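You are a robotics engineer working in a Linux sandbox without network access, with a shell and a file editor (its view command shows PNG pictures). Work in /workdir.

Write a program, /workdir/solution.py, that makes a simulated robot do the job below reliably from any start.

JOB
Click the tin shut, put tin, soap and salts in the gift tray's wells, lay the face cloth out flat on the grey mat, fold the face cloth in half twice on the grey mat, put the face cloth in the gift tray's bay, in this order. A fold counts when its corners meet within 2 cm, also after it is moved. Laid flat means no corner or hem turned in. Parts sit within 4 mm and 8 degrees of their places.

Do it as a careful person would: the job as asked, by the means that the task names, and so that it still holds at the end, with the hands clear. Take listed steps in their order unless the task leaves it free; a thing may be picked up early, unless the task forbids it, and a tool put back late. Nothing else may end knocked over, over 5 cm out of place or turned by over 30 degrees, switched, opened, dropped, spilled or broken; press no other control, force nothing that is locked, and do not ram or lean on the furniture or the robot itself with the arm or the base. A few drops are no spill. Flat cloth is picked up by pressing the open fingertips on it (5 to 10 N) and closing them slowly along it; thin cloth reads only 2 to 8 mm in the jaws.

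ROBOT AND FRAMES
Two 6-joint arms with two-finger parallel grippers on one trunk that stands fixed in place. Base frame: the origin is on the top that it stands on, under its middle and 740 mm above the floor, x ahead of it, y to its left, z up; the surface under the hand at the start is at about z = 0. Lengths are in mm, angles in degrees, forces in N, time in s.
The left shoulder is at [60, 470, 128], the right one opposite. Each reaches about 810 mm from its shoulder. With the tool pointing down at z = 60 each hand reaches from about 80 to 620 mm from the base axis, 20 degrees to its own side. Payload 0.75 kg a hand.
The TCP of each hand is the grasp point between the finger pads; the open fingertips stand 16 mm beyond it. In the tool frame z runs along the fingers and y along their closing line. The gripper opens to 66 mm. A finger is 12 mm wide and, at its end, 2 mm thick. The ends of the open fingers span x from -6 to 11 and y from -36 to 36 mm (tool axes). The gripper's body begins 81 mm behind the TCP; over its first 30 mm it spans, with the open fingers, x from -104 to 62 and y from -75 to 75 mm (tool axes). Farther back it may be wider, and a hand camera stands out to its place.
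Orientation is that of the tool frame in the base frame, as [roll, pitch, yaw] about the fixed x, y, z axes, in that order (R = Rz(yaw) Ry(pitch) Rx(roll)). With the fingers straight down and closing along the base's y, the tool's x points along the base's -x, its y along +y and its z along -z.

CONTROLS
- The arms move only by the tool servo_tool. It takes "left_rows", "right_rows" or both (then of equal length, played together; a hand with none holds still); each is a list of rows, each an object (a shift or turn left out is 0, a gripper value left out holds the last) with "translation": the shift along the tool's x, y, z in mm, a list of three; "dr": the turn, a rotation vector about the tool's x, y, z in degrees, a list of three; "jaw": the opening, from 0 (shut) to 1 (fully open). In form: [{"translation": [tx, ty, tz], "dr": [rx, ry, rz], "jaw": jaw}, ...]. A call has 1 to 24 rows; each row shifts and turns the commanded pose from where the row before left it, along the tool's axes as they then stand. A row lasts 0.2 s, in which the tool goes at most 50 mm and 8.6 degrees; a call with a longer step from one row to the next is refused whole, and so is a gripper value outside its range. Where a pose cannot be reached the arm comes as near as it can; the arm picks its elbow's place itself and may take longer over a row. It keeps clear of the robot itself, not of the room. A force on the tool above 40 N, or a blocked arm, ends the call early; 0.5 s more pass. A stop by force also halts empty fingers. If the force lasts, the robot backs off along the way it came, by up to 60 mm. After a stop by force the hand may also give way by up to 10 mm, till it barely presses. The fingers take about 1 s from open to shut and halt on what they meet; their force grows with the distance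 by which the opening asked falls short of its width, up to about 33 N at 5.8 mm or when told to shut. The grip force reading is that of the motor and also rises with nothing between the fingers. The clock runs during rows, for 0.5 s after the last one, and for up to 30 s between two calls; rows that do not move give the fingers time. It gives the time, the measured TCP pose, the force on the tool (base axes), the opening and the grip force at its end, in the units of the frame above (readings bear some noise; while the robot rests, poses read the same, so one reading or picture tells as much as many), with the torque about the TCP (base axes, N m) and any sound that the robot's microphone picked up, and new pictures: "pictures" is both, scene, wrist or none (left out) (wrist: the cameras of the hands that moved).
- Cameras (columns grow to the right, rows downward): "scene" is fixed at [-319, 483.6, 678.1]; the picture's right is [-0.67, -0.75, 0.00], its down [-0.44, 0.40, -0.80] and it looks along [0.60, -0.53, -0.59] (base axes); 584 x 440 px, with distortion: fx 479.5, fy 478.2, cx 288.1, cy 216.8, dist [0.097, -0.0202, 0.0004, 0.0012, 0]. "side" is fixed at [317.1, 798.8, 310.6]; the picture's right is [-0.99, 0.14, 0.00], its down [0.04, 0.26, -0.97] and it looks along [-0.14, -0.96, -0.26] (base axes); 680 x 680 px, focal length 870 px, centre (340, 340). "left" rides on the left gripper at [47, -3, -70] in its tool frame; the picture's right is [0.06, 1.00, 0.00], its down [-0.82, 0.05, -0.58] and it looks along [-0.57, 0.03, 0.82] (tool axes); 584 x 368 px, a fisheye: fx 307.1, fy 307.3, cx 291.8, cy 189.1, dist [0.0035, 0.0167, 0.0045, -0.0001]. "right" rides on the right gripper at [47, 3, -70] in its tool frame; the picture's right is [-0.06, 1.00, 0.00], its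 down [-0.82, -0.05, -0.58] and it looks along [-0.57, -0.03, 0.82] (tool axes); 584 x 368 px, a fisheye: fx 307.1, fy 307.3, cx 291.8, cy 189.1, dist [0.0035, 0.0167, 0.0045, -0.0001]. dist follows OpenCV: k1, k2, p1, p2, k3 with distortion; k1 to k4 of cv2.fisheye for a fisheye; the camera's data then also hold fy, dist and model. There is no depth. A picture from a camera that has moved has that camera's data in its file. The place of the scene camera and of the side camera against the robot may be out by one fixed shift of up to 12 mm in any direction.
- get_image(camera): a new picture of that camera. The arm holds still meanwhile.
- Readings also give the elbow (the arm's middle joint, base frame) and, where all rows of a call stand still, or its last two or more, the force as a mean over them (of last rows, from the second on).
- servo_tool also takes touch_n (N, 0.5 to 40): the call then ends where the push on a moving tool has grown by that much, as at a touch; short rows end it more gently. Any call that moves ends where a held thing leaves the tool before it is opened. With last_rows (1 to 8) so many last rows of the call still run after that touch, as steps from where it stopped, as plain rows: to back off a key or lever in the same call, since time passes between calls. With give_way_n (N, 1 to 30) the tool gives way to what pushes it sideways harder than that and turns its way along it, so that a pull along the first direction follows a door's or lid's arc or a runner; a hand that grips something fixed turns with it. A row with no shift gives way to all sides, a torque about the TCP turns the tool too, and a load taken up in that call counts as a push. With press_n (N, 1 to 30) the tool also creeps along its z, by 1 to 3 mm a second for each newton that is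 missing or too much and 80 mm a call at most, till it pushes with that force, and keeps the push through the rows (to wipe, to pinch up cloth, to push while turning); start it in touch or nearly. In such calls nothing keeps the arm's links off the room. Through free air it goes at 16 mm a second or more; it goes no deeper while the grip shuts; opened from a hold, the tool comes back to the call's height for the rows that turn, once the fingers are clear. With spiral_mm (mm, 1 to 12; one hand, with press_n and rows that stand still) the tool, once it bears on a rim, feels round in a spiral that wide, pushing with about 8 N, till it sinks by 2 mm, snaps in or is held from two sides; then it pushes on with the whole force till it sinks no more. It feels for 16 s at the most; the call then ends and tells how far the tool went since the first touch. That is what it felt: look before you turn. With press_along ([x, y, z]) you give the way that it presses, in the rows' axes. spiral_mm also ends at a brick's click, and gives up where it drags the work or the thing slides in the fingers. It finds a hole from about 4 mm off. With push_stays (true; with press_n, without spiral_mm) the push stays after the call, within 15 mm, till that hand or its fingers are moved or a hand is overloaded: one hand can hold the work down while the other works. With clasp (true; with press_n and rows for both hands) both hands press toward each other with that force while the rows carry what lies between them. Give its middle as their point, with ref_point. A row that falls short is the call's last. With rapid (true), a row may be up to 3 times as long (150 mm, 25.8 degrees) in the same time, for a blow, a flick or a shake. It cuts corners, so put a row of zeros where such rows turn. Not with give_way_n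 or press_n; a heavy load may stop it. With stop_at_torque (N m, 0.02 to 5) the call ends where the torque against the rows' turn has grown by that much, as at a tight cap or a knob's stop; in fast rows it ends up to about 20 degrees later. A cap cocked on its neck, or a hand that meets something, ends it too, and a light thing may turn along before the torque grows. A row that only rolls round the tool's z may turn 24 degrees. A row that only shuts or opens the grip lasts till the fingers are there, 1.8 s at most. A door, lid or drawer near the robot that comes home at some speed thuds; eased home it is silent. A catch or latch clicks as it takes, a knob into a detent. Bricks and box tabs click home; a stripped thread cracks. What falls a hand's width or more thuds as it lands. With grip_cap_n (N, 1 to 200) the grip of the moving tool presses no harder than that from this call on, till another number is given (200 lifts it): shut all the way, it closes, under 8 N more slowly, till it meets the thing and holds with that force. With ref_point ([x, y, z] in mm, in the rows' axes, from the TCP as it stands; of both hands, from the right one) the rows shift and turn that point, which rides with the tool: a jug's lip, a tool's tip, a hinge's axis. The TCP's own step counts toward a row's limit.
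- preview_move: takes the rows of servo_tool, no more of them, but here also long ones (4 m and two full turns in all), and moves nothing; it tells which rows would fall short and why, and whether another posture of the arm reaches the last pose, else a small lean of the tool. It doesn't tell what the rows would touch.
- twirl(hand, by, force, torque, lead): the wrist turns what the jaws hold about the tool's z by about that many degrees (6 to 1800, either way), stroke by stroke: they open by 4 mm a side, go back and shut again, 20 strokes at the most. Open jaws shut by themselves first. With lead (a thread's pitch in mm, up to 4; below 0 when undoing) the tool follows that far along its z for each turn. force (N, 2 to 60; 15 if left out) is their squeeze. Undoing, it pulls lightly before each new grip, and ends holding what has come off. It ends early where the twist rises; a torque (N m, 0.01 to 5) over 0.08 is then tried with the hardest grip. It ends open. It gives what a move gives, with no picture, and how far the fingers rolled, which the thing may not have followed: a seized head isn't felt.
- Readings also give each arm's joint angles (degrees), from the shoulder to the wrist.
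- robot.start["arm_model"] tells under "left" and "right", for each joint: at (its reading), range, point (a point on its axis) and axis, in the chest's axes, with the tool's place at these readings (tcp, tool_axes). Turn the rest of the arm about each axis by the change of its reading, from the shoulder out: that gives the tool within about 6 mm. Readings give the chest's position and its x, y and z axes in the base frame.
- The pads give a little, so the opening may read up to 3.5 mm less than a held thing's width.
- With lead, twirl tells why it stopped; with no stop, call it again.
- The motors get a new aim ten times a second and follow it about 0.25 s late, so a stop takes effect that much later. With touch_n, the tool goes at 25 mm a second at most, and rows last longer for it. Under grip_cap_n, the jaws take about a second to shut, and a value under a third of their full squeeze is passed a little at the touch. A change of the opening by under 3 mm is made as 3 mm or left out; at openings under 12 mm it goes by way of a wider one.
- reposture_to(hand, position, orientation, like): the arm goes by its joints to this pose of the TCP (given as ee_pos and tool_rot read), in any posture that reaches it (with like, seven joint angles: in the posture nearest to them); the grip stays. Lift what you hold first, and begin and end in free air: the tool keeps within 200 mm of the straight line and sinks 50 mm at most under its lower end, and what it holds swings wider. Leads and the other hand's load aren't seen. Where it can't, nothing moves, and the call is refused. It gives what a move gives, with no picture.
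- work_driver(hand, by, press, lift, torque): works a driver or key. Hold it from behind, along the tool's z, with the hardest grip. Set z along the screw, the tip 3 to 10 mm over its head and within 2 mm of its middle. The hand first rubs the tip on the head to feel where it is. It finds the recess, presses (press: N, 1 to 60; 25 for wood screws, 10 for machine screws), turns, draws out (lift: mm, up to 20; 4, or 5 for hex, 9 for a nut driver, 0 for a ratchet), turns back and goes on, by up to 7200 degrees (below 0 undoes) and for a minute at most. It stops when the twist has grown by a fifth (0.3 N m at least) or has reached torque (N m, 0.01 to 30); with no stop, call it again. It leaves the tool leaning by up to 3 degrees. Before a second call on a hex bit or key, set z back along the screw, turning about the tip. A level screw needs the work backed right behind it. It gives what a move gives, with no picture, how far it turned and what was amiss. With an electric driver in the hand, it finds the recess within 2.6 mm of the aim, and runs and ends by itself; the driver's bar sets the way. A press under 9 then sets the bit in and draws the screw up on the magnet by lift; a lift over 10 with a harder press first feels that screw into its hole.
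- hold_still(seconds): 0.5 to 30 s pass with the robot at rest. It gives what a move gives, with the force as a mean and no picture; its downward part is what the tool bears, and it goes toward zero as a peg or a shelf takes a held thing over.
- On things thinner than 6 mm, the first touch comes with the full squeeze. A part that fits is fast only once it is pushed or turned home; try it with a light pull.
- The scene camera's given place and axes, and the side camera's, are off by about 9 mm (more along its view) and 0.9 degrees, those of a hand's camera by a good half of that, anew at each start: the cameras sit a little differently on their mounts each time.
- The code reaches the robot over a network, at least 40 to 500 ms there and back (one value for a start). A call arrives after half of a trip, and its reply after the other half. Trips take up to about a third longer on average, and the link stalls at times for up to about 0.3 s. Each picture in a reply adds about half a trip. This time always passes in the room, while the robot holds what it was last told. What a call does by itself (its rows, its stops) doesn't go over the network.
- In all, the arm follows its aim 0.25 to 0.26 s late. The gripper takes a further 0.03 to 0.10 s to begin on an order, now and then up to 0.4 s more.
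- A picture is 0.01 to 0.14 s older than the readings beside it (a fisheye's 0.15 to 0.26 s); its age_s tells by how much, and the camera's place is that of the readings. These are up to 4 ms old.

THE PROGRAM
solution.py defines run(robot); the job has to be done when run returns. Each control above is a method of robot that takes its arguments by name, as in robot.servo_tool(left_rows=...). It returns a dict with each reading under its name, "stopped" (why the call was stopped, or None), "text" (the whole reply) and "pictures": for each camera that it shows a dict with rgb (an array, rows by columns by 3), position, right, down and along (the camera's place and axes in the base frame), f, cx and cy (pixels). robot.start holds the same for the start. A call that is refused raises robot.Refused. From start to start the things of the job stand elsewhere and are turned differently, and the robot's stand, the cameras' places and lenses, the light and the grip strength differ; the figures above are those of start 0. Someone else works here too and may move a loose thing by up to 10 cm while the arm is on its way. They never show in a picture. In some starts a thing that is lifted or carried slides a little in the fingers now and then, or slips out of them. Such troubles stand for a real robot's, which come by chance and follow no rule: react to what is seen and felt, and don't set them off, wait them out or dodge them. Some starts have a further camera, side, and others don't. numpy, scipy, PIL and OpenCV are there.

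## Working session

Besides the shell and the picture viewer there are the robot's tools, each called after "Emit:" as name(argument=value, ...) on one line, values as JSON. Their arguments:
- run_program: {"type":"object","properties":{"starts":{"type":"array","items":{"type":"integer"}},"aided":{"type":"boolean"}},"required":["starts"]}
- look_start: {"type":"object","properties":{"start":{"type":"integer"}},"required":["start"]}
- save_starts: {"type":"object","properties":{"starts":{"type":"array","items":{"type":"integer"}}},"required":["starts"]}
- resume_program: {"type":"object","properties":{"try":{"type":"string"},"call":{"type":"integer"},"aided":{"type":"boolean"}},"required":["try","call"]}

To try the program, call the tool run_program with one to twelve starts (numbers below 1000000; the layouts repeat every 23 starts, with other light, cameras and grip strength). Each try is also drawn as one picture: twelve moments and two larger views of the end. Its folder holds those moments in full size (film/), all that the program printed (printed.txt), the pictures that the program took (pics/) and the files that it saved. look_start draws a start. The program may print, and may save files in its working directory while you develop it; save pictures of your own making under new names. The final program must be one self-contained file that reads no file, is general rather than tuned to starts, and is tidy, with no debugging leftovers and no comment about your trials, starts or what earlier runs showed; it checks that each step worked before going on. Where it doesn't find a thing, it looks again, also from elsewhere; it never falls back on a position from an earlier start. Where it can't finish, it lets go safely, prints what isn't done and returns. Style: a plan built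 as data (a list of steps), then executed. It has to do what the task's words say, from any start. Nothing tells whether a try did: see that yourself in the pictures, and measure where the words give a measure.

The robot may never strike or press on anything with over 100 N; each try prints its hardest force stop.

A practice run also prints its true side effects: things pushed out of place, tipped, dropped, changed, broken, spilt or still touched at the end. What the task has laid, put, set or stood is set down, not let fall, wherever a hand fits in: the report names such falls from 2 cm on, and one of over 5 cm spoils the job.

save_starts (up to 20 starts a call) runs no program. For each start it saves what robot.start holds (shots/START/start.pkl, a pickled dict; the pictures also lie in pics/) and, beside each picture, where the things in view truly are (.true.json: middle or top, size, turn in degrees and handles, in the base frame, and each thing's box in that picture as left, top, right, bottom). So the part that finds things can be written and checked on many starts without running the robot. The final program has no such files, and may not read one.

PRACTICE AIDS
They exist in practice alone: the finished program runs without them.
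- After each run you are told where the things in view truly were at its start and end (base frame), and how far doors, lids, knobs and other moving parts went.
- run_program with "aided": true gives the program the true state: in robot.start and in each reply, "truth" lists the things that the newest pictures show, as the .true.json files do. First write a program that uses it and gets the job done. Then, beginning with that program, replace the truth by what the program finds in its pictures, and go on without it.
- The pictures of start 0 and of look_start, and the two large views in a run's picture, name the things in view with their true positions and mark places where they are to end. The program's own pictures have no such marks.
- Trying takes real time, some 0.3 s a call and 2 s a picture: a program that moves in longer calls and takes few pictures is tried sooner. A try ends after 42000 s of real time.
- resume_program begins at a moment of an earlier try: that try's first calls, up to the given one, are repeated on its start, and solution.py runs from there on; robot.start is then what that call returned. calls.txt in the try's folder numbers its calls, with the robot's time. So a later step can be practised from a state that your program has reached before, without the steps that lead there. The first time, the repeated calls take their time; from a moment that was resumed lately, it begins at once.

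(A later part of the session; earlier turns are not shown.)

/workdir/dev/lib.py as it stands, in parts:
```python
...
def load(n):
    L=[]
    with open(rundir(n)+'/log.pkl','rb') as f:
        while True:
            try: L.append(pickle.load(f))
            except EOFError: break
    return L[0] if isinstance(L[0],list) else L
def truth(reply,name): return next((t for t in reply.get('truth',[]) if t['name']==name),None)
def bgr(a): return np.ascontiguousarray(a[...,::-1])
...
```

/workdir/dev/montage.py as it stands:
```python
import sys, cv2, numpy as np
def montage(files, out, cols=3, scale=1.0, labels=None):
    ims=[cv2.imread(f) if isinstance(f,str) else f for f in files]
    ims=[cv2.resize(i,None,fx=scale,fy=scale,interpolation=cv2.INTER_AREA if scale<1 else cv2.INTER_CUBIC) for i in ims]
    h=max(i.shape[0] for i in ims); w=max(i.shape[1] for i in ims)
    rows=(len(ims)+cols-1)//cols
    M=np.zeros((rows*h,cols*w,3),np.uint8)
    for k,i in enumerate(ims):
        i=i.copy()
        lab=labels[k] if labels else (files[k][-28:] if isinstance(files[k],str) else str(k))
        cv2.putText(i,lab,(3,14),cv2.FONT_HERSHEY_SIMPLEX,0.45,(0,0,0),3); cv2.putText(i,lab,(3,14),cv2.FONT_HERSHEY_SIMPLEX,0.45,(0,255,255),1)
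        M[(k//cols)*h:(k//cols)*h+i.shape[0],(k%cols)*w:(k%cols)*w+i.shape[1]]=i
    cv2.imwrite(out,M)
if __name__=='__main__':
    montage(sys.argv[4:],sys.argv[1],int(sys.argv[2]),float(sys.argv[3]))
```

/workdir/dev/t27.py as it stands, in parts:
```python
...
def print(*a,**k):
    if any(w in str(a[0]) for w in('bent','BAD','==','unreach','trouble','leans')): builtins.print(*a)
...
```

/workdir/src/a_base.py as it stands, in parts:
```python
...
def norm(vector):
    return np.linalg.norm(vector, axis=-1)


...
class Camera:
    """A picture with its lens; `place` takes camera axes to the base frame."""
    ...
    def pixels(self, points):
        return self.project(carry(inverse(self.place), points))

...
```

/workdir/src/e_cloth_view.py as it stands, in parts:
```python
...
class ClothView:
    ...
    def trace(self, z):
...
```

```bash
cd /workdir; for s in 0 1 3 4 5 6 7 9 11 12 13 16; do echo "== $s"; grep '^!' runs/016_start$s/trace.txt | awk '/! V /{p=1} p||/trouble/' | cut -c3-120 | tr '\n' '|' | cut -c1-1100; echo; done
```

```text
== 0
trouble the face cloth would not lie flat|

== 1
V O {'kind': 'par', 'depth': 57} {'depth': 74}| gaps [6.8, 4.0]|down <0.43 [ 54 277  57 175]>|over <0.58 [ 72 267  69 258]>|strip [257. 163. 283. 165.] 4.3|leans 0 55| gaps [5.4]|apex <0.43 [ 76 267 150 196]>|down2 4.8 <0.38 [ 76 204 170  85]>|open <0.40 [ 76 204 257  95]>|two <0.40 [ 76 204 258  96]>|sq [391. 142. 116. 324.] 147.8| gaps [0.0]|no grip|took <0.40 [ 76 204 258  96]>|lost|Chang <0.40 [ 76 204 258  96]>|lost|Claid <0.40 [ 76 204 258  96]>|bay <0.40 [ 76 204 258  96]> [-339. -171.]|

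== 3
V U {} {'left': False, 'lean0': 50, 'b': 20}| gaps [4.3, 1.9]|no grip|lost|hang <0.94 [245 233 271 277]>|lost|half <0.44 [212 157 274 148]>|moved [array([0., 0.]), array([ 3., -1.])]|down [4.3, 0.8] <0.41 [198  47 275 129]>|under <0.42 [199  33 273 129]>|strip [244. 173. 295. 168.] 62.6|leans 42 5| gaps [0.0]|no grip|lost|apex <0.42 [199  33 273 128]>|down2 0.0 <0.42 [199  33 273 128]>|open <0.42 [199  33 273 128]>|two <0.42 [199  33 273 128]>|sq [251. 148. 288. 175.] 52.6| gaps [3.5]|took <0.42 [200  44 271 129]>|Chang <0.19 [180 197 225 106]>|lost|Claid <0.31 [164 182 214 117]>|bay <0.36 [162 183 214 118]> [118. -77.]|

== 4
V U {'depth': 40} {'left': False, 'depth': 74, 'lean0': 50, 'b': 20}| gaps [6.6, 0.9]|no grip|lost|hang <0.27 [247 254 263 224]>|lost|half <0.48 [197 198 266 214]>|moved [array([20., -3.]), array([0., 0.])]|down [3.7, 0.0] <0.41 [ 80  30 273 217]>|under <0.41 [ 85  23 273 217]>|strip [248. 156. 253. 128.] 36.7|leans 44 -1| gaps [3.3]|lost|apex <0.41 [ 90  24 272 216]>|down2 0.0 <0.41 [ 90  24 272 216]>|open <0.41 [ 90  24 272 216]>|two <0.41 [ 90  24 272 216]>|sq [244. 158. 249. 121.] 37.0| gaps [2.2]|no grip|took <0.40 [ 71  15 272 214]>|lost|Chang <0.30 [210 224 223 107]>|lost|Claid <0.36 [ 74 179 223 102]>|bay <0.36 [ 74 180 226 102]> [ 99. -51.]|

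== 5
V O {'spin': 45, 'lean1': 25} {'depth': 45}| gaps [4.2, 4.2]|down <0.44 [ 44 276  49 231]>|over <0.63 [ 84 276  87 265]>|strip [266. 176. 285. 169.] 4.2|leans 0 55| gaps [0.0]|no grip|lost|apex <0.63 [ 84 276  85 265]>|down2 0.0 <0.63 [ 84 276  85 265]>|open <0.63 [ 84 276  85 265]>|two <0.63 [ 84 276  85 265]>|sq [257. 173. 285. 165.] 5.4| gaps [5.0]|took <0.59 [ 59 270  88 260]>|Chang <0.23 [260 194 172 250]>|Claid <0.37 [222 229 220 232]>|bay <0.40 [236 229 218 258]> [-272.   81.]|

== 6
V U {'kind': 'par', 'depth': 57} {'lean0': 25, 'b': 14}| gaps [4.4, 3.9]|hang <0.21 [231 181 236 264]>|half <0.67 [160 186 156 277]>|moved [array([0., 0.]), array([1., 0.])]|down [4.1, 3.9] <0.51 [ 42 181  54 276]>|under <0.51 [ 22 216  41 276]>|strip [277. 146. 280. 141.] 5.6|leans 21 55| gaps [0.5]|no grip|lost|apex <0.51 [ 23 220  39 277]>|down2 0.5 <0.51 [ 23 220  39 277]>|open <0.51 [ 23 220  39 277]>|two <0.51 [ 23 220  39 277]>|sq [271. 139. 279. 135.] 4.8| gaps [7.1]|took <0.47 [ 17 222  38 268]>|Chang <4:63 al[ 16   6 -18  -5] ac[ 22  32 -23 -31] z[238 244  15  22] top256>|Claid <0.32 [ 19 164  23 152]>|bay <0.34 [ 16 164  22 157]> [ 82. 262.]|

== 7
V U {'stay': False} {'depth': 74, 'lean0': 25, 'b': 14}| gaps [4.4, 1.6]|no grip|lost|hang <0.94 [246 232 275 277]>|lost|half <0.46 [211 153 277 192]>|moved [array([3., 5.]), array([-11.,  10.])]|down [4.4, 0.2] <0.44 [187  39 276 182]>|under <0.46 [207  44 275 184]>|strip [259. 219. 270. 158.] 76.1|leans 11 55| gaps [0.0]|no grip|lost|apex <0.46 [208  47 277 184]>|down2 0.0 <0.46 [208  47 277 184]>|open <0.46 [208  47 277 184]>|two <0.46 [208  47 277 184]>|sq [255. 210. 265. 159.] 72.4| gaps [0.0]|no grip|took <0.46 [208  47 277 184]>|lost|Chang <0.46 [208  47 277 184]>|lost|Claid <0.43 [189  49 259 179]>|bay <0.46 [170  49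 260 242]> [ 51. 239.]|

== 9
V U {'depth': 57, 'low': 95} {'left': False, 'lean0': 50, 'b': 12, 'depth': 45}| gaps [4.3, 2.0]|no grip|lost|hang <0.93 [245 227 272 275]>|lost|half <0.44 [196 157 276 213]>|moved [array([0., 0.]), array([0., 0.])]|down [4.3, 0.4] <0.42 [148  50 276 213]>|under <0.43 [147  50 276 213]>|strip [250. 190. 291. 145.] 62.8|leans 42 9| gaps [0.0]|no grip|lost|apex <0.43 [147  50 276 213]>|down2 0.0 <0.43 [147  50 276 213]>|open <0.43 [147  50 276 213]>|two <0.43 [147  50 276 213]>|sq [242. 178. 283. 152.] 61.6| gaps [0.0]|no grip|took <0.43 [125  44 268 215]>|lost|Chang <0.43 [126  45 271 215]>|lost|Claid <0.43 [126  45 271 215]>|bay <0.43 [126  45 271 215]> [237. 220.]|

== 11
V U {'kind': 'edge', 'depth': 50} {'depth': 76, 'force': 9}| gaps [4.3, 1.1]|no grip|lost|hang <0.24 [222 221 236 185]>|lost|half <0.41 [175 186 209 149]>|moved [array([10., -8.]), array([0., 0.])]|down [4.3, 1.1] <0.31 [ 73  65 204 149]>|under <0.33 [ 68  53 205 149]>|strip [247. 150. 186. 129.] 35.2|leans 0 55| gaps [19.4]|lost|apex <0.26 [147 110 167 150]>|down2 0.4 <0.28 [182 158 155 150]>|open <0.29 [179 170 157 150]>|two <0.29 [179 170 157 150]>|sq [116. 201. 173. 189.] 41.1| gaps [0.0]|no grip|took <0.29 [179 156 145 150]>|lost|Chang <0.29 [179 156 145 150]>|lost|Claid <0.29 [164 140 144 149]>|bay <0.29 [165 145 145 148]> [ 196. -213.]|

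== 12
V U {'depth': 45, 'zend': 18} {'lean0': 25, 'b': 14, 'depth': 45}| gaps [4.2, 4.3]|hang <0.23 [215 238 275 254]>|half <0.64 [226 105 271 189]>|moved [array([0., 0.]), array([1., 0.])]|down [4.0, 4.3] <2: [28 25 -4] [ 32 -27 -15]>|under <2: [26 24 -5] [ 13 -17  -8]>|strip [282. 127. 276. 146.] 11.5|leans 25 55| gaps [8.2]|apex <2: [ 19 -10  13] [ 14 -16  -8]>|down2 6.8 <4:51 al[ -3 -17   3  16] ac[-10  21   7 -18] z[ 7 38 34  3] top57>|open <4:50 al[ -2 -13  -2  17] ac[-10  22   5 -17] z[ 9 42 39  3] top62>|two <4:47 al[ -7 -12   7  12] ac[-10  23   5 -18] z[ 9 37 37  3] top56>|sq [141. 153. 145. 126.] 34.8| gaps [3.9]|took <4:66 al[-13 -24  25  11] ac[ -6  27 -17  -4] z[ 8 43 36  1] top63>|Chang <4:108 al[ 14 -50  -6  42] ac[  5  33 -14 -24] z[  3 242 266  52] top274>|Claid <0.37 [198 184 234 184]>|bay <0.40 [198 201 249 184]> [381. -66.]|

== 13
V U {'low': 55} {'lean0': 25, 'b': 8, 'zend': 42}| gaps [3.8, 4.2]|hang <0.17 [244 203 246 269]>|half <0.64 [141 207 142 267]>|moved [array([0., 0.]), array([0., 0.])]|down [3.7, 3.8] <0.49 [ 39 204  48 267]>|under <0.51 [ 26 225  28 269]>|strip [282. 145. 282. 136.] 4.8|leans 25 59| gaps [5.1]|apex <0.34 [ 25 197 163 179]>|down2 4.8 <0.28 [ 24 185 165  53]>|open <0.30 [ 24 185 232  51]>|two <0.31 [ 24 185 234  51]>|sq [158. 220. 144. 133.] 20.3| gaps [6.2]|took <0.28 [ 20 183 228  47]>|Chang <4:84 al[-24   7   6  10] ac[-37   7 -10  40] z[ 16  16  38 248] top250>|Claid <0.32 [ 58  46 150 162]>|bay <0.33 [ 59  47 152 165]> [-235. -267.]|

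== 16
V O {'kind': 'diag', 'depth': 38, 'spin': -45, 'sweep': 30, 'lean1': 0} {'b': 16}| gaps [2.0, 0.0]|no grip|lost|down <0.62 [249 274  33 268]>|over <0.61 [249 271  42 270]>|strip [275. 250. 276. 210.] 119.6|leans 0 55| gaps [3.4]|apex <0.55 [250 270 206 219]>|down2 3.1 <0.46 [249 188 214 211]>|open <0.47 [248 189 243 235]>|two <0.47 [248 189 245 234]>|sq [128. 269. 226. 283.] 72.3| gaps [0.0]|no grip|took <0.47 [248 189 245 234]>|lost|Chang <0.47 [248 189 245 234]>|lost|Claid <0.47 [248 189 245 234]>|bay <0.47 [248 189 245 234]> [411. 127.]|
```

```bash
cd /workdir && cat > dev/tags.py <<'E'
exec(open('/workdir/dev/lib.py').read())
# tags.py run starts cams tag1,tag2,... cols scale [half-size]: the last picture of that camera before each '! tag' line
run=int(sys.argv[1]); ims=[];labs=[]; half=float(sys.argv[7]) if len(sys.argv)>7 else 200
for s in sys.argv[2].split(','):
    d='/workdir/runs/%03d_start%s'%(run,s); L=load(d); T=open(d+'/trace.txt').read().split('\n'); marks=[]; n=0; on=False
    for l in T:
        if l.startswith('#'): n=int(l.split()[0][1:])
        if l.startswith('! V'): on=True
        if on and l.startswith('!'): marks.append((l[1:].split()[0],n))
    for tag in sys.argv[4].split(','):
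        name,_,k=tag.partition(':'); hits=[n for t,n in marks if t==name]
        for cam in sys.argv[3].split(','):
            if len(hits)<=int(k or 0): ims.append(np.zeros((280,380,3),np.uint8)); labs.append(''); continue
            n=hits[int(k or 0)]; c=cam
            i=next(i for i in range(n,-1,-1) if c in (L[i]['out'].get('pictures') or {})); pic=L[i]['out']['pictures'][c]; im=bgr(pic['rgb'])
            if c in('side','scene'):
                C=Camera(pic); t=truth(L[i]['out'],'face cloth'); p=np.array(t['centre'] if t else [250,-150,20.]); p[2]=max(p[2],40)
                u,v=C.pixels(p); r=C.focal[0]*half/norm(p-C.place[:3,3])
                M=np.array([[190/r,0,190-u*190/r],[0,190/r,140-v*190/r]]); im=cv2.warpAffine(im,M,(380,280),flags=cv2.INTER_CUBIC)
            else: im=cv2.resize(im[38:,68:516],(380,280),interpolation=cv2.INTER_AREA)
            ims.append(im); labs.append('s%s #%d %s %s'%(s,i,tag,c[0]))
montage(ims,'/workdir/tmp/m1.png',int(sys.argv[5]),float(sys.argv[6]),labs); print(len(ims))
E
python3 dev/tags.py 16 3,4,7,12,13,6 left,right gaps 4 0.9; grep -A12 '^! V' runs/016_start3/trace.txt | cut -c1-250;  grep -A14 '^! V' runs/016_start13/trace.txt | cut -c1-250
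```

```text
12
! V U {} {'left': False, 'lean0': 50, 'b': 20}
#33 get_image side
   off [ 9.8 -0.7] [0, 1, 2, 3]
#34 t93.0 w345 R [ 332.5 -324.1  154.2] F[0. 0. 3.] g59.9/0  
#35 t94.6 w349 R [ 344.6 -343.5   75.6] F[1. 0. 3.] g59.9/0  
#36 t98.4 w357 L [353.1 -78.6  62.3] F[-7. 14. -0.] g60.2/0  
#37 t99.8 w361 L [356.8 -86.   31.7] F[ 1. -3.  3.] g60.2/0 R [ 345.4 -341.8   33.3] F[1. 0. 3.] g59.9/0  
#38 t100.5 w365 L [356.6 -84.   24.1] F[0. 1. 2.] g60.2/0 R [ 344.2 -341.9   24.1] F[1. 1. 3.] g59.9/0  
#39 t103.9 w401 L [ 343.6 -104.5   19.6] F[ 3. -4.  8.] g4.3/25 R [ 332.8 -326.2   19.2] F[ 3. -2. 10.] g1.9/2 ['right', 'left'] 
!  gaps [4.3, 1.9]
! no grip
#40 get_image side
   cloth [[339, -345, 3], [337, -115, 2], [96, -58, 3], [83, -328, 8]] 0.94 20.0
! V U {'low': 55} {'lean0': 25, 'b': 8, 'zend': 42}
#41 get_image side
   off [ 3.5 -2.1] [1, 2, 3, 0]
#42 t110.9 w409 R [ 357.2 -315.2  121.8] F[-0.  0.  4.] g59.5/0  
#43 t111.9 w411 R [ 357.5 -316.7   74.1] F[1. 0. 4.] g59.5/0  
#44 t115.3 w418 L [351.2 -61.1  68. ] F[-6. 15. -2.] g59.5/0  
#45 t116.7 w421 L [351.6 -64.1  32.6] F[ 0. -2.  4.] g59.5/0 R [ 356.5 -317.    30.5] F[2. 1. 4.] g59.5/0  
#46 t117.5 w425 L [350.5 -62.7  23.8] F[ 2. -3.  3.] g59.5/0 R [ 357.1 -315.5   22.3] F[1. 1. 4.] g59.5/0  
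#47 t120.9 w457 L [340.4 -83.6  20.6] F[-0.  2.  7.] g3.8/25 R [ 342.9 -300.3   18.8] F[ 4. -1. 12.] g4.2/26 ['right', 'left'] 
!  gaps [3.8, 4.2]
#48 get_image side
   cloth [[94, -333, 3], [345, -309, 1], [338, -94, 1], [90, -57, 4]] 0.95 20.0
   at [array([ 8.6, -1.7,  5.2,  0.4,  0.9, -0.5]), array([ 6.6, -3.3,  5. , -0. ,  1.2,  0.3])] <0.95 [252 215 251 276]>
#49 t124.6 w493 L [329.5 -78.9 279.9] F[ 0. -1. -4.] g3.8/26 R [ 338.2 -293.4  293.4] F[-6. -4. -6.] g3.8/26  
#50 get_image side
```

View /workdir/tmp/m1.png

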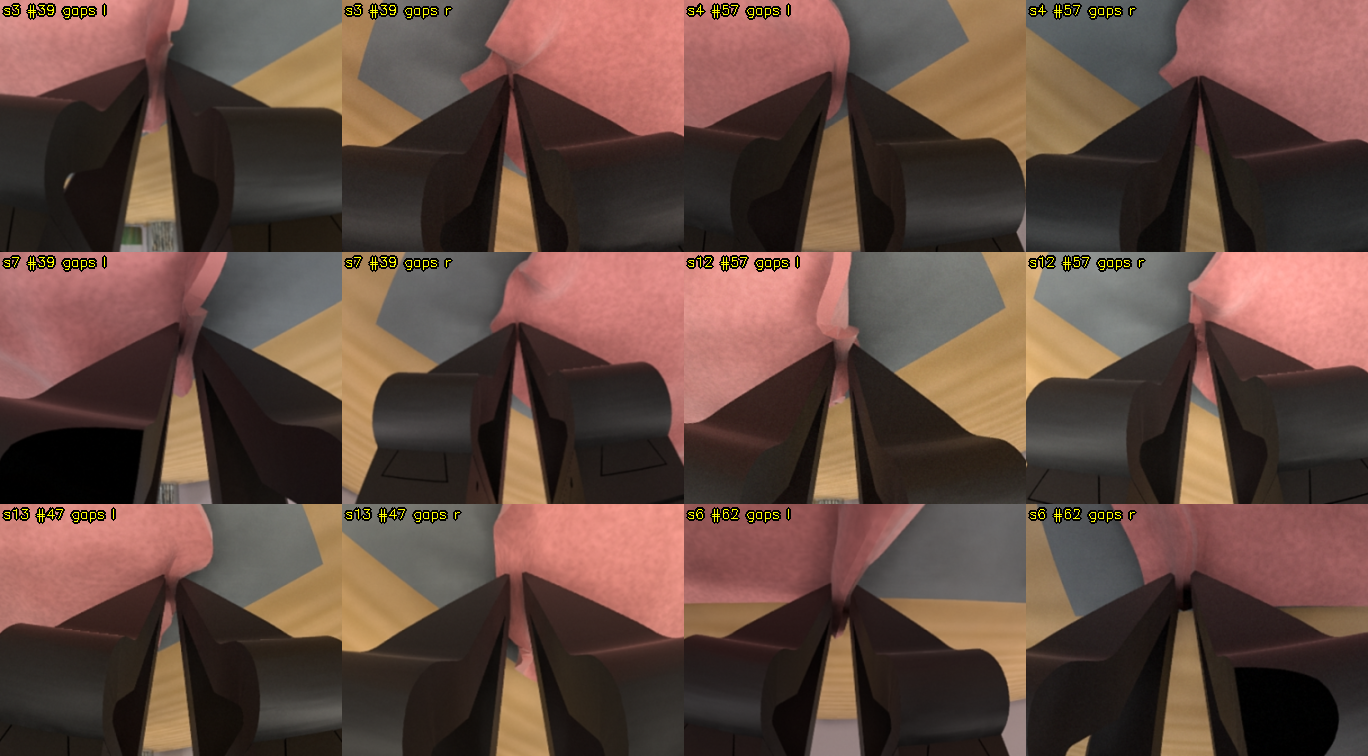

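```bash
cd /workdir && python3 dev/tags.py 16 6,13,12 side hang,half,down,under,apex,down2,two,bay 4 0.95 190
```

```text
24
```

View /workdir/tmp/m1.png

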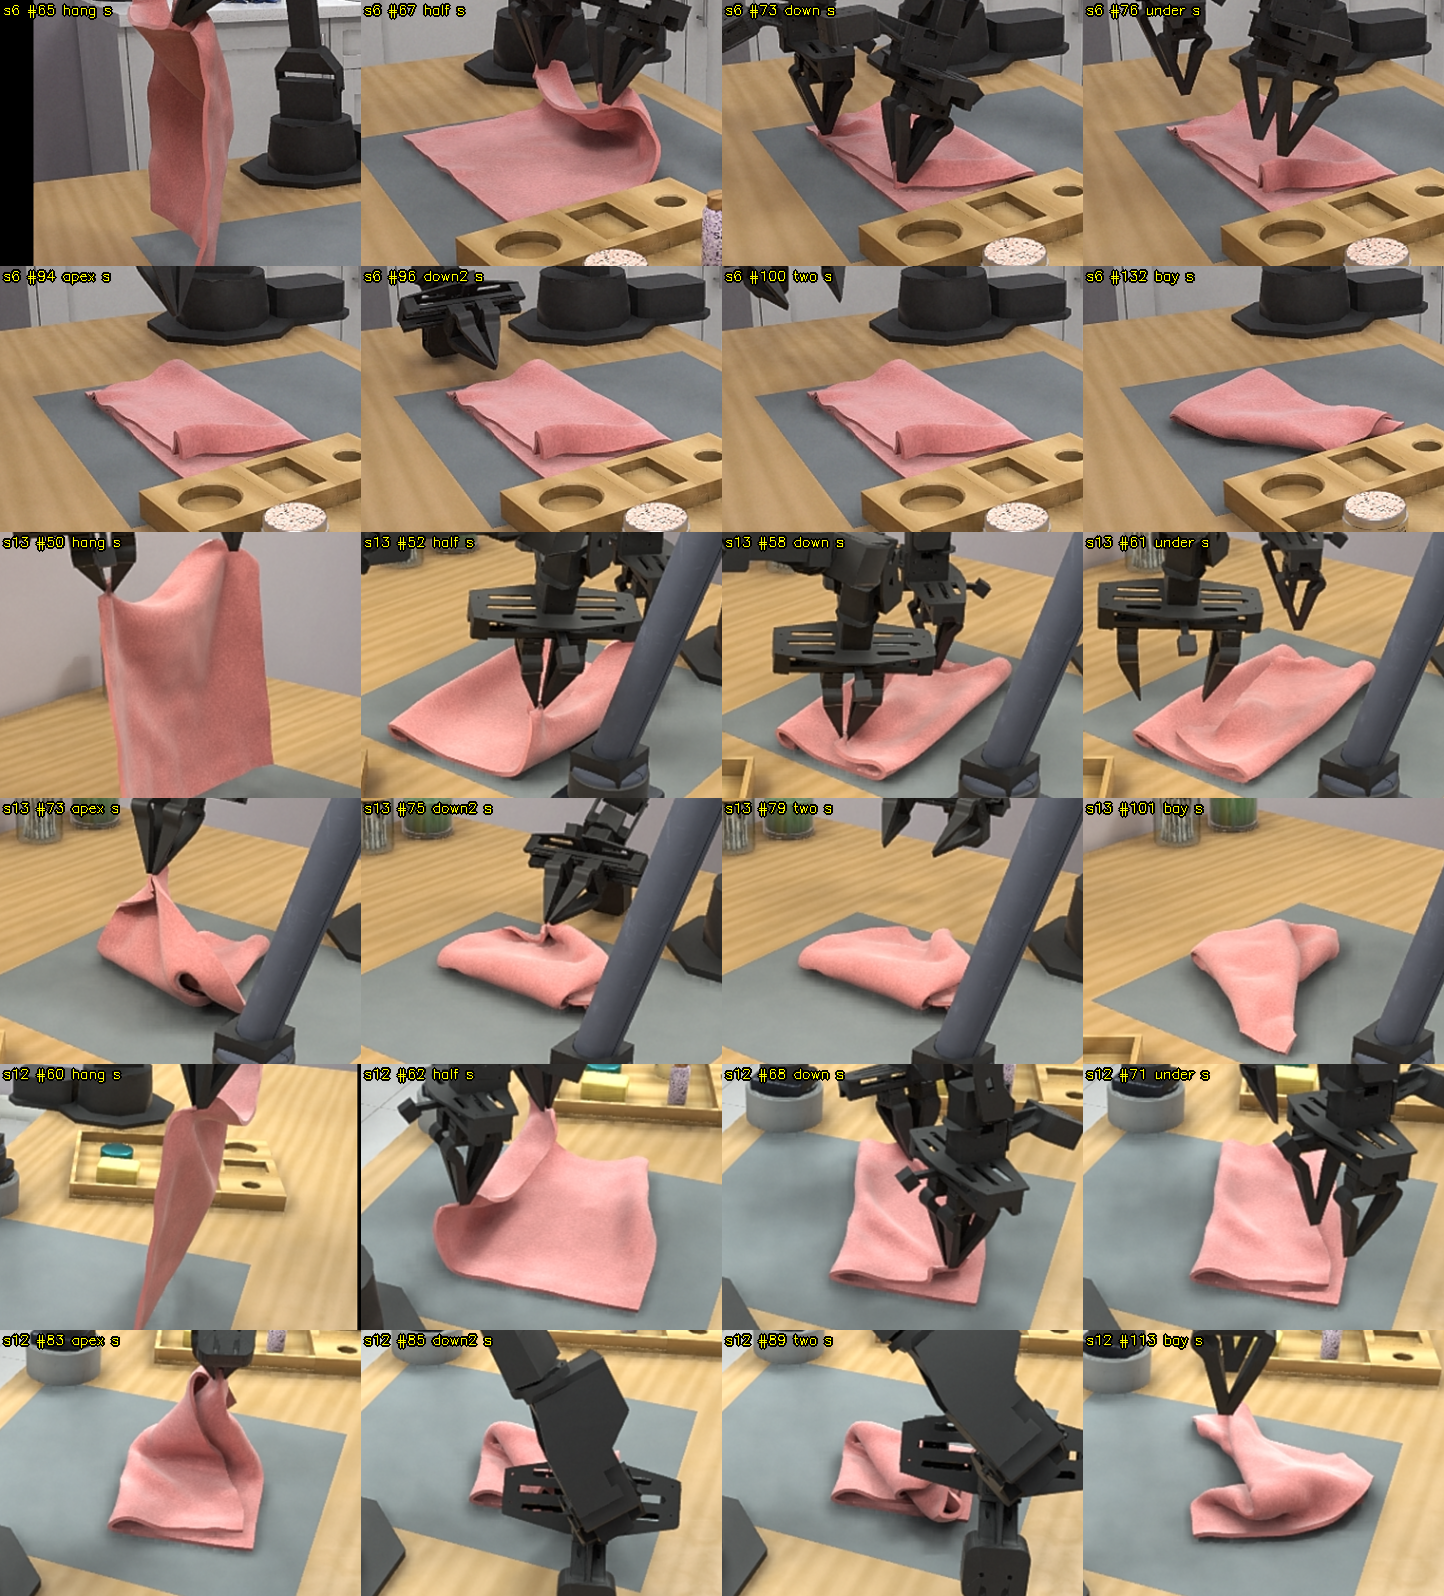

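```bash
cd /workdir
for d in runs/013_* runs/014_*; do echo "== ${d#runs/}: $(grep '^!' $d/trace.txt | grep -vE 'sits|again|tray|seen|flat |forth|back|draw' | cut -c3-110 | tr '\n' '|' | sed 's/.*sheet/sheet/' | cut -c1-430)"; done; grep -n -B3 -A12 'leans' runs/016_start11/trace.txt | cut -c1-200 | head -40
```

```text
== 013_start0: gaps 7.2 4.2|fail fold pinch|
== 013_start1: gaps 5.0 7.4|gaps 6.8 4.4|unreachable left [ 179.7 -115.2   52.  -142.9  -19.1   11.1]|unreachable left [ 200.8 -143.1   26.  -142.9  -27.5   22.3]|unreachable left [ 209.9 -155.1   18.  -142.9  -27.5   22.3]|unreachable left [ 237.  -191.    53.  -142.9  -27.5   22.3]|unreachable left [ 240.  -195.   100.  -142.9  -16.9    8.3]|fold 1 35 meet [-98 -29   8] [-32 119   0] top 44.0|f2 gap 1.4|fold2 [[77, 176, 1], [17, 318, 0], [
== 013_start10: gaps 4.2 4.3|gaps 6.8 6.5|fold -1 45 meet [-7  5 -7] [-4  3 -6] top 37.0|f2 gap 9.0|fold2 [[-5, 33, -6], [-24, 9, -6], [-30, -1, -4]] top 41.0|
== 013_start11: gaps 9.0 4.3|gaps 6.8 6.8|fold -1 35 meet [-8  4 -7] [-5  3 -5] top 27.0|f2 gap 8.3|fold2 [[6, 35, -14], [-17, 8, -13], [-19, -7, -14]] top 44.0|
== 013_start12: gaps 7.0 4.3|gaps 6.0 6.5|fold 1 20 meet [-10   7   2] [-19   9   7] top 28.0|f2 gap 8.2|fold2 [[-5, 19, -8], [-29, 61, -8], [-21, 13, 2]] top 38.0|
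== 013_start14: gaps 7.2 4.7|gaps 5.9 6.0|fold 1 45 meet [-11   4   3] [-7  3 10] top 28.0|f2 gap 8.3|fold2 [[-9, 33, 0], [-27, 55, -1], [-16, 7, 3]] top 37.0|
== 013_start16: gaps 5.1 8.5|gaps 6.5 6.5|fold 1 45 meet [-10   2   2] [-8  2  5] top 30.0|f2 gap 8.5|fold2 [[-6, 45, 2], [-18, 61, 0], [-23, 7, 0]] top 47.0|
== 013_start2: gaps 4.2 8.4|gaps 3.6 6.5|fold 1 20 meet [-94 -85   1] [ 12 -27   2] top 32.0|f2 gap 8.8|fold2 [[73, 38, 0], [-31, 31, 1], [23, -50, 8]] top 51.0|
== 013_start3: gaps 4.9 7.6|gaps 6.8 8.1|fold -1 20 meet [-16  31  -5] [47 31  1] top 20.0|f2 gap 10.8|fold2 [[-1, 35, -15], [-27, 33, -15], [35, 25, -15]] top 32.0|
== 013_start5: gaps 4.4 4.6|gaps 7.0 7.0|fold -1 35 meet [-9  9 -7] [ 5  7 -3] top 26.0|f2 gap 8.2|fold2 [[2, 51, -9], [-5, 7, -9], [-14, 0, -6]] top 37.0|
== 013_start6: gaps 7.4 4.1|gaps 6.4 6.2|fold -1 20 meet [-51  58  -1] [111   8  -2] top 37.0|f2 gap 9.0|fold2 [[52, 44, -5], [39, 53, -5], [86, -6, -5]] top 52.0|
== 013_start7: gaps 6.8 4.8|unreachable left [ 221.7 -214.1  175.  -132.5  -17.7  -20.2]|gaps 8.2 4.0|unreachable left [ 214.2 -207.4  125.  -132.5  -17.7  -20.2]|unreachable left [ 132.6 -133.7   26.  -132.5   15.7  -50.3]|fold -1 45 meet [-67  95   1] [55 86 -1] top 49.0|fail fold2 pinch|
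== 014_start0: sheet 0.97 [275. 275. 280. 275.] 4.2 True <0.98 [270 273 269 272]>|trouble the face cloth would not lie flat|
== 014_start1: 
== 014_start11: 
== 014_start12: sheet 0.98 [277. 276. 277. 277.] 4.9 True <1.00 [276 275 275 277]>| gaps [6.8, 7.0]| strip [283. 137. 276. 139.] 4.6 <2: [-11   2   3] [-8  0  8]>|v -4 180 22| gaps [8.5]|hang <4:62 al[ -8  17  26 -35] ac[-5 12 -8  1] z[50 37 50 53] top212>|lay 290 45 100 <4:35 al[ -2 -10  16  -3] ac[-2 17 -8 -7] z[11  3  4 20] top45>|lay 220 35 100 <4:40 al[-5 -8 20 -7] ac[ -1  15 -13  -2] z[10  3  5 19] top44>|square [142. 140. 151. 139.] 4.
== 014_start15: sheet 1.01 [281. 282. 278. 283.] 4.4 True <0.99 [270 277 276 275]>| gaps [5.5, 7.7]| strip [282. 138. 287. 140.] 9.1 <0.51 [ 20 276  12 277]>|v -9 180 -22| gaps [8.6]|hang <4:45 al[-23 -17  18  22] ac[ 3 -2 -7  7] z[80 74 72 80] top208>|lay 290 45 90 <4:31 al[-4 -7 -8 19] ac[ 1 -6 -6 10] z[17 11  3  3] top46>|lay 220 35 100 <4:35 al[-7 -6 -7 21] ac[ 3 -9 -6 12] z[16 10  3  3] top49>|square [146. 139. 156. 138.] 4.0 <4:35 al[-7
== 014_start3: sheet 0.97 [274. 275. 281. 274.] 5.3 True <0.98 [270 273 269 273]>|trouble the face cloth would not lie flat|
== 014_start4: sheet 0.99 [283. 278. 272. 281.] 4.1 True <0.99 [277 276 265 278]>| gaps [6.8, 7.0]| strip [283. 139. 276. 144.] 5.6 <2: [-7  4  4] [-7  2  6]>|v -9 180 0| gaps [8.4]|hang <4:59 al[-17  14  27 -24] ac[ -5  33 -16 -12] z[61 45 71 66] top204>|lay 190 45 100 <4:76 al[ -7 -17  30  -6] ac[ -5  39 -21 -13] z[3 3 5 8] top44>|lay 250 25 100 <4:81 al[ -6 -19  35 -10] ac[ -3  36 -24  -9] z[3 3 6 8] top49>|square [148. 145. 148. 147.] 11
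== 014_start5: sheet 0.99 [281. 279. 275. 278.] 4.2 True <1.00 [275 275 275 270]>| gaps [4.6, 6.6]| strip [286. 142. 277. 137.] 3.7 <0.51 [ 10 273  12 276]>|v -4 145 22| gaps [8.8]|hang <4:48 al[-25 -11  12  23] ac[-2  9  1 -8] z[53 49 50 57] top204>|lay 190 45 40 <4:27 al[-6 -7  2 10] ac[ -7  11   5 -10] z[14 10  4  3] top46>|lay 250 25 90 <4:26 al[-4 -7 -3 14] ac[-9  8  7 -7] z[14 11  3  3] top46>|square [148. 143. 147. 145.] 4.4 <4:26 al[
== 014_start6: sheet 1.01 [281. 279. 283. 281.] 3.0 True <1.00 [277 278 277 271]>| gaps [7.8, 6.0]| strip [283. 139. 281. 141.] 6.1 <0.51 [ 19 273   7 278]>|v -9 145 -22| gaps [9.2]|hang <4:40 al[-24  -4  12  16] ac[ 0  1 -1  1] z[75 68 64 79] top208>|lay 190 45 50 <4:35 al[ -6 -10  -8  24] ac[ 1  4 -2 -2] z[15  8  3  3] top42>|lay 250 25 100 <4:37 al[ -6 -12  -7  25] ac[-2  4 -2 -1] z[16  7  3  3] top46>|square [151. 141. 153. 138.] 3.2 <4:
== 014_start7: sheet 0.97 [277. 277. 278. 274.] 4.8 True <0.97 [270 275 265 272]>|trouble the face cloth would not lie flat|
== 014_start8: sheet 0.99 [278. 279. 279. 276.] 3.5 True <0.98 [272 277 276 277]>| gaps [8.1, 6.3]| strip [278. 126. 290. 123.] 8.0 <0.46 [ 34 272  46 276]>|v -9 180 22| gaps [8.5]|hang <4:68 al[-33  -2   1  34] ac[ -3 -16  11   8] z[52 48 15 48] top203>|lay 250 35 100 <4:61 al[ -6  -4 -25  36] ac[ -3 -22  14  11] z[14  3  3  2] top44>|lay 190 35 100 <4:70 al[ -5  -5 -29  40] ac[  0 -21  17   4] z[15  3  3  2] top42>|square [134. 138. 180. 1
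== 014_start9: sheet 1.00 [282. 279. 278. 281.] 3.7 True <1.00 [277 275 268 278]>| gaps [6.6, 6.2]|trouble the left arm is held up|
116-#76 t208.9 w886 R [263.6 -70.5 366.5] F[-1. -0.  2.] g0.0/19 ['right'] 
117-   view [266.  -87.4] area 0.33 open 1.00
118-! strip [247. 150. 186. 129.] 35.2
119:! leans 0 55
120-#77 t211.6 w891 R [290.   15.7  79.6] F[2. 2. 3.] g62.3/0  
121-#78 t213.0 w897 R [292.1  16.8  43.4] F[-1.  0.  3.] g62.3/0  
122-#79 t214.1 w906 R [293.5  16.7  36.7] F[1. 2. 3.] g62.3/0  
123-#80 t217.7 w943 R [280.   16.4  26.1] F[ 9. 15.  7.] g19.4/26 ['right'] 
124-!  gaps [19.4]
125-#81 get_image side
126-   cloth [[305, -56, 10], [288, 25, 33], [333, -6, 16], [201, -164, 6]] 0.33 50.0
127-   at [15.2  0.9  5.8 -5.2  0.7  1.8] <0.33 [ 86  57 206 150]>
128-#82 t221.5 w988 R [ 255.  -104.1  130.6] F[ 4.  6. -1.] g0.4/26  
129-! lost
130-#83 get_image side
131-   cloth [[304, -56, 9], [254, -102, 139], [275, -27, 61], [202, -166, 5]] 0.26 139.0
```

```bash
cd /workdir && ls && wc -l src/* dev/* | tail -80
```

```text
dev
pics
runs
shots
sim
solution.py
src
start0
tmp
   270 src/a_base.py
    86 src/b_rig.py
   230 src/c_edges.py
   242 src/d_world.py
   142 src/e_cloth_view.py
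   142 src/f_parts_view.py
   362 src/g_packer.py
   117 src/h_hands.py
   167 src/i_folder.py
     5 dev/build.sh
     0 dev/cals.json
    21 dev/cals.py
    25 dev/dry.py
    22 dev/e1.py
    24 dev/e10.py
    51 dev/e11.py
    78 dev/e12.py
    18 dev/e13.py
    23 dev/e2.py
    22 dev/e3.py
    26 dev/e4.py
    59 dev/e5.py
    22 dev/e6.py
    32 dev/e7.py
    63 dev/e8.py
    11 dev/e9.py
    45 dev/geo.py
    19 dev/kin.py
    31 dev/lib.py
    38 dev/logwrap.py
    30 dev/matfit.py
    31 dev/mkcal.py
    15 dev/montage.py
    12 dev/pics.py
    15 dev/seq.py
    18 dev/stage.py
    12 dev/t1.py
     9 dev/t10.py
    17 dev/t11.py
    11 dev/t12.py
    25 dev/t13.py
    19 dev/t14.py
    17 dev/t15.py
    22 dev/t16.py
    14 dev/t17.py
    21 dev/t18.py
    12 dev/t19.py
    25 dev/t2.py
    28 dev/t20.py
    20 dev/t21.py
    13 dev/t22.py
     7 dev/t23.py
    22 dev/t24.py
    17 dev/t25.py
    17 dev/t26.py
    14 dev/t27.py
    26 dev/t3.py
    18 dev/t4.py
    48 dev/t5.py
    19 dev/t6.py
     6 dev/t7.py
     8 dev/t8.py
    13 dev/t9.py
    22 dev/tags.py
    16 dev/tell.py
    54 dev/trayfit.py
   103 dev/x.py
    54 dev/xlib.py
   115 dev/y.py
  3358 total
```

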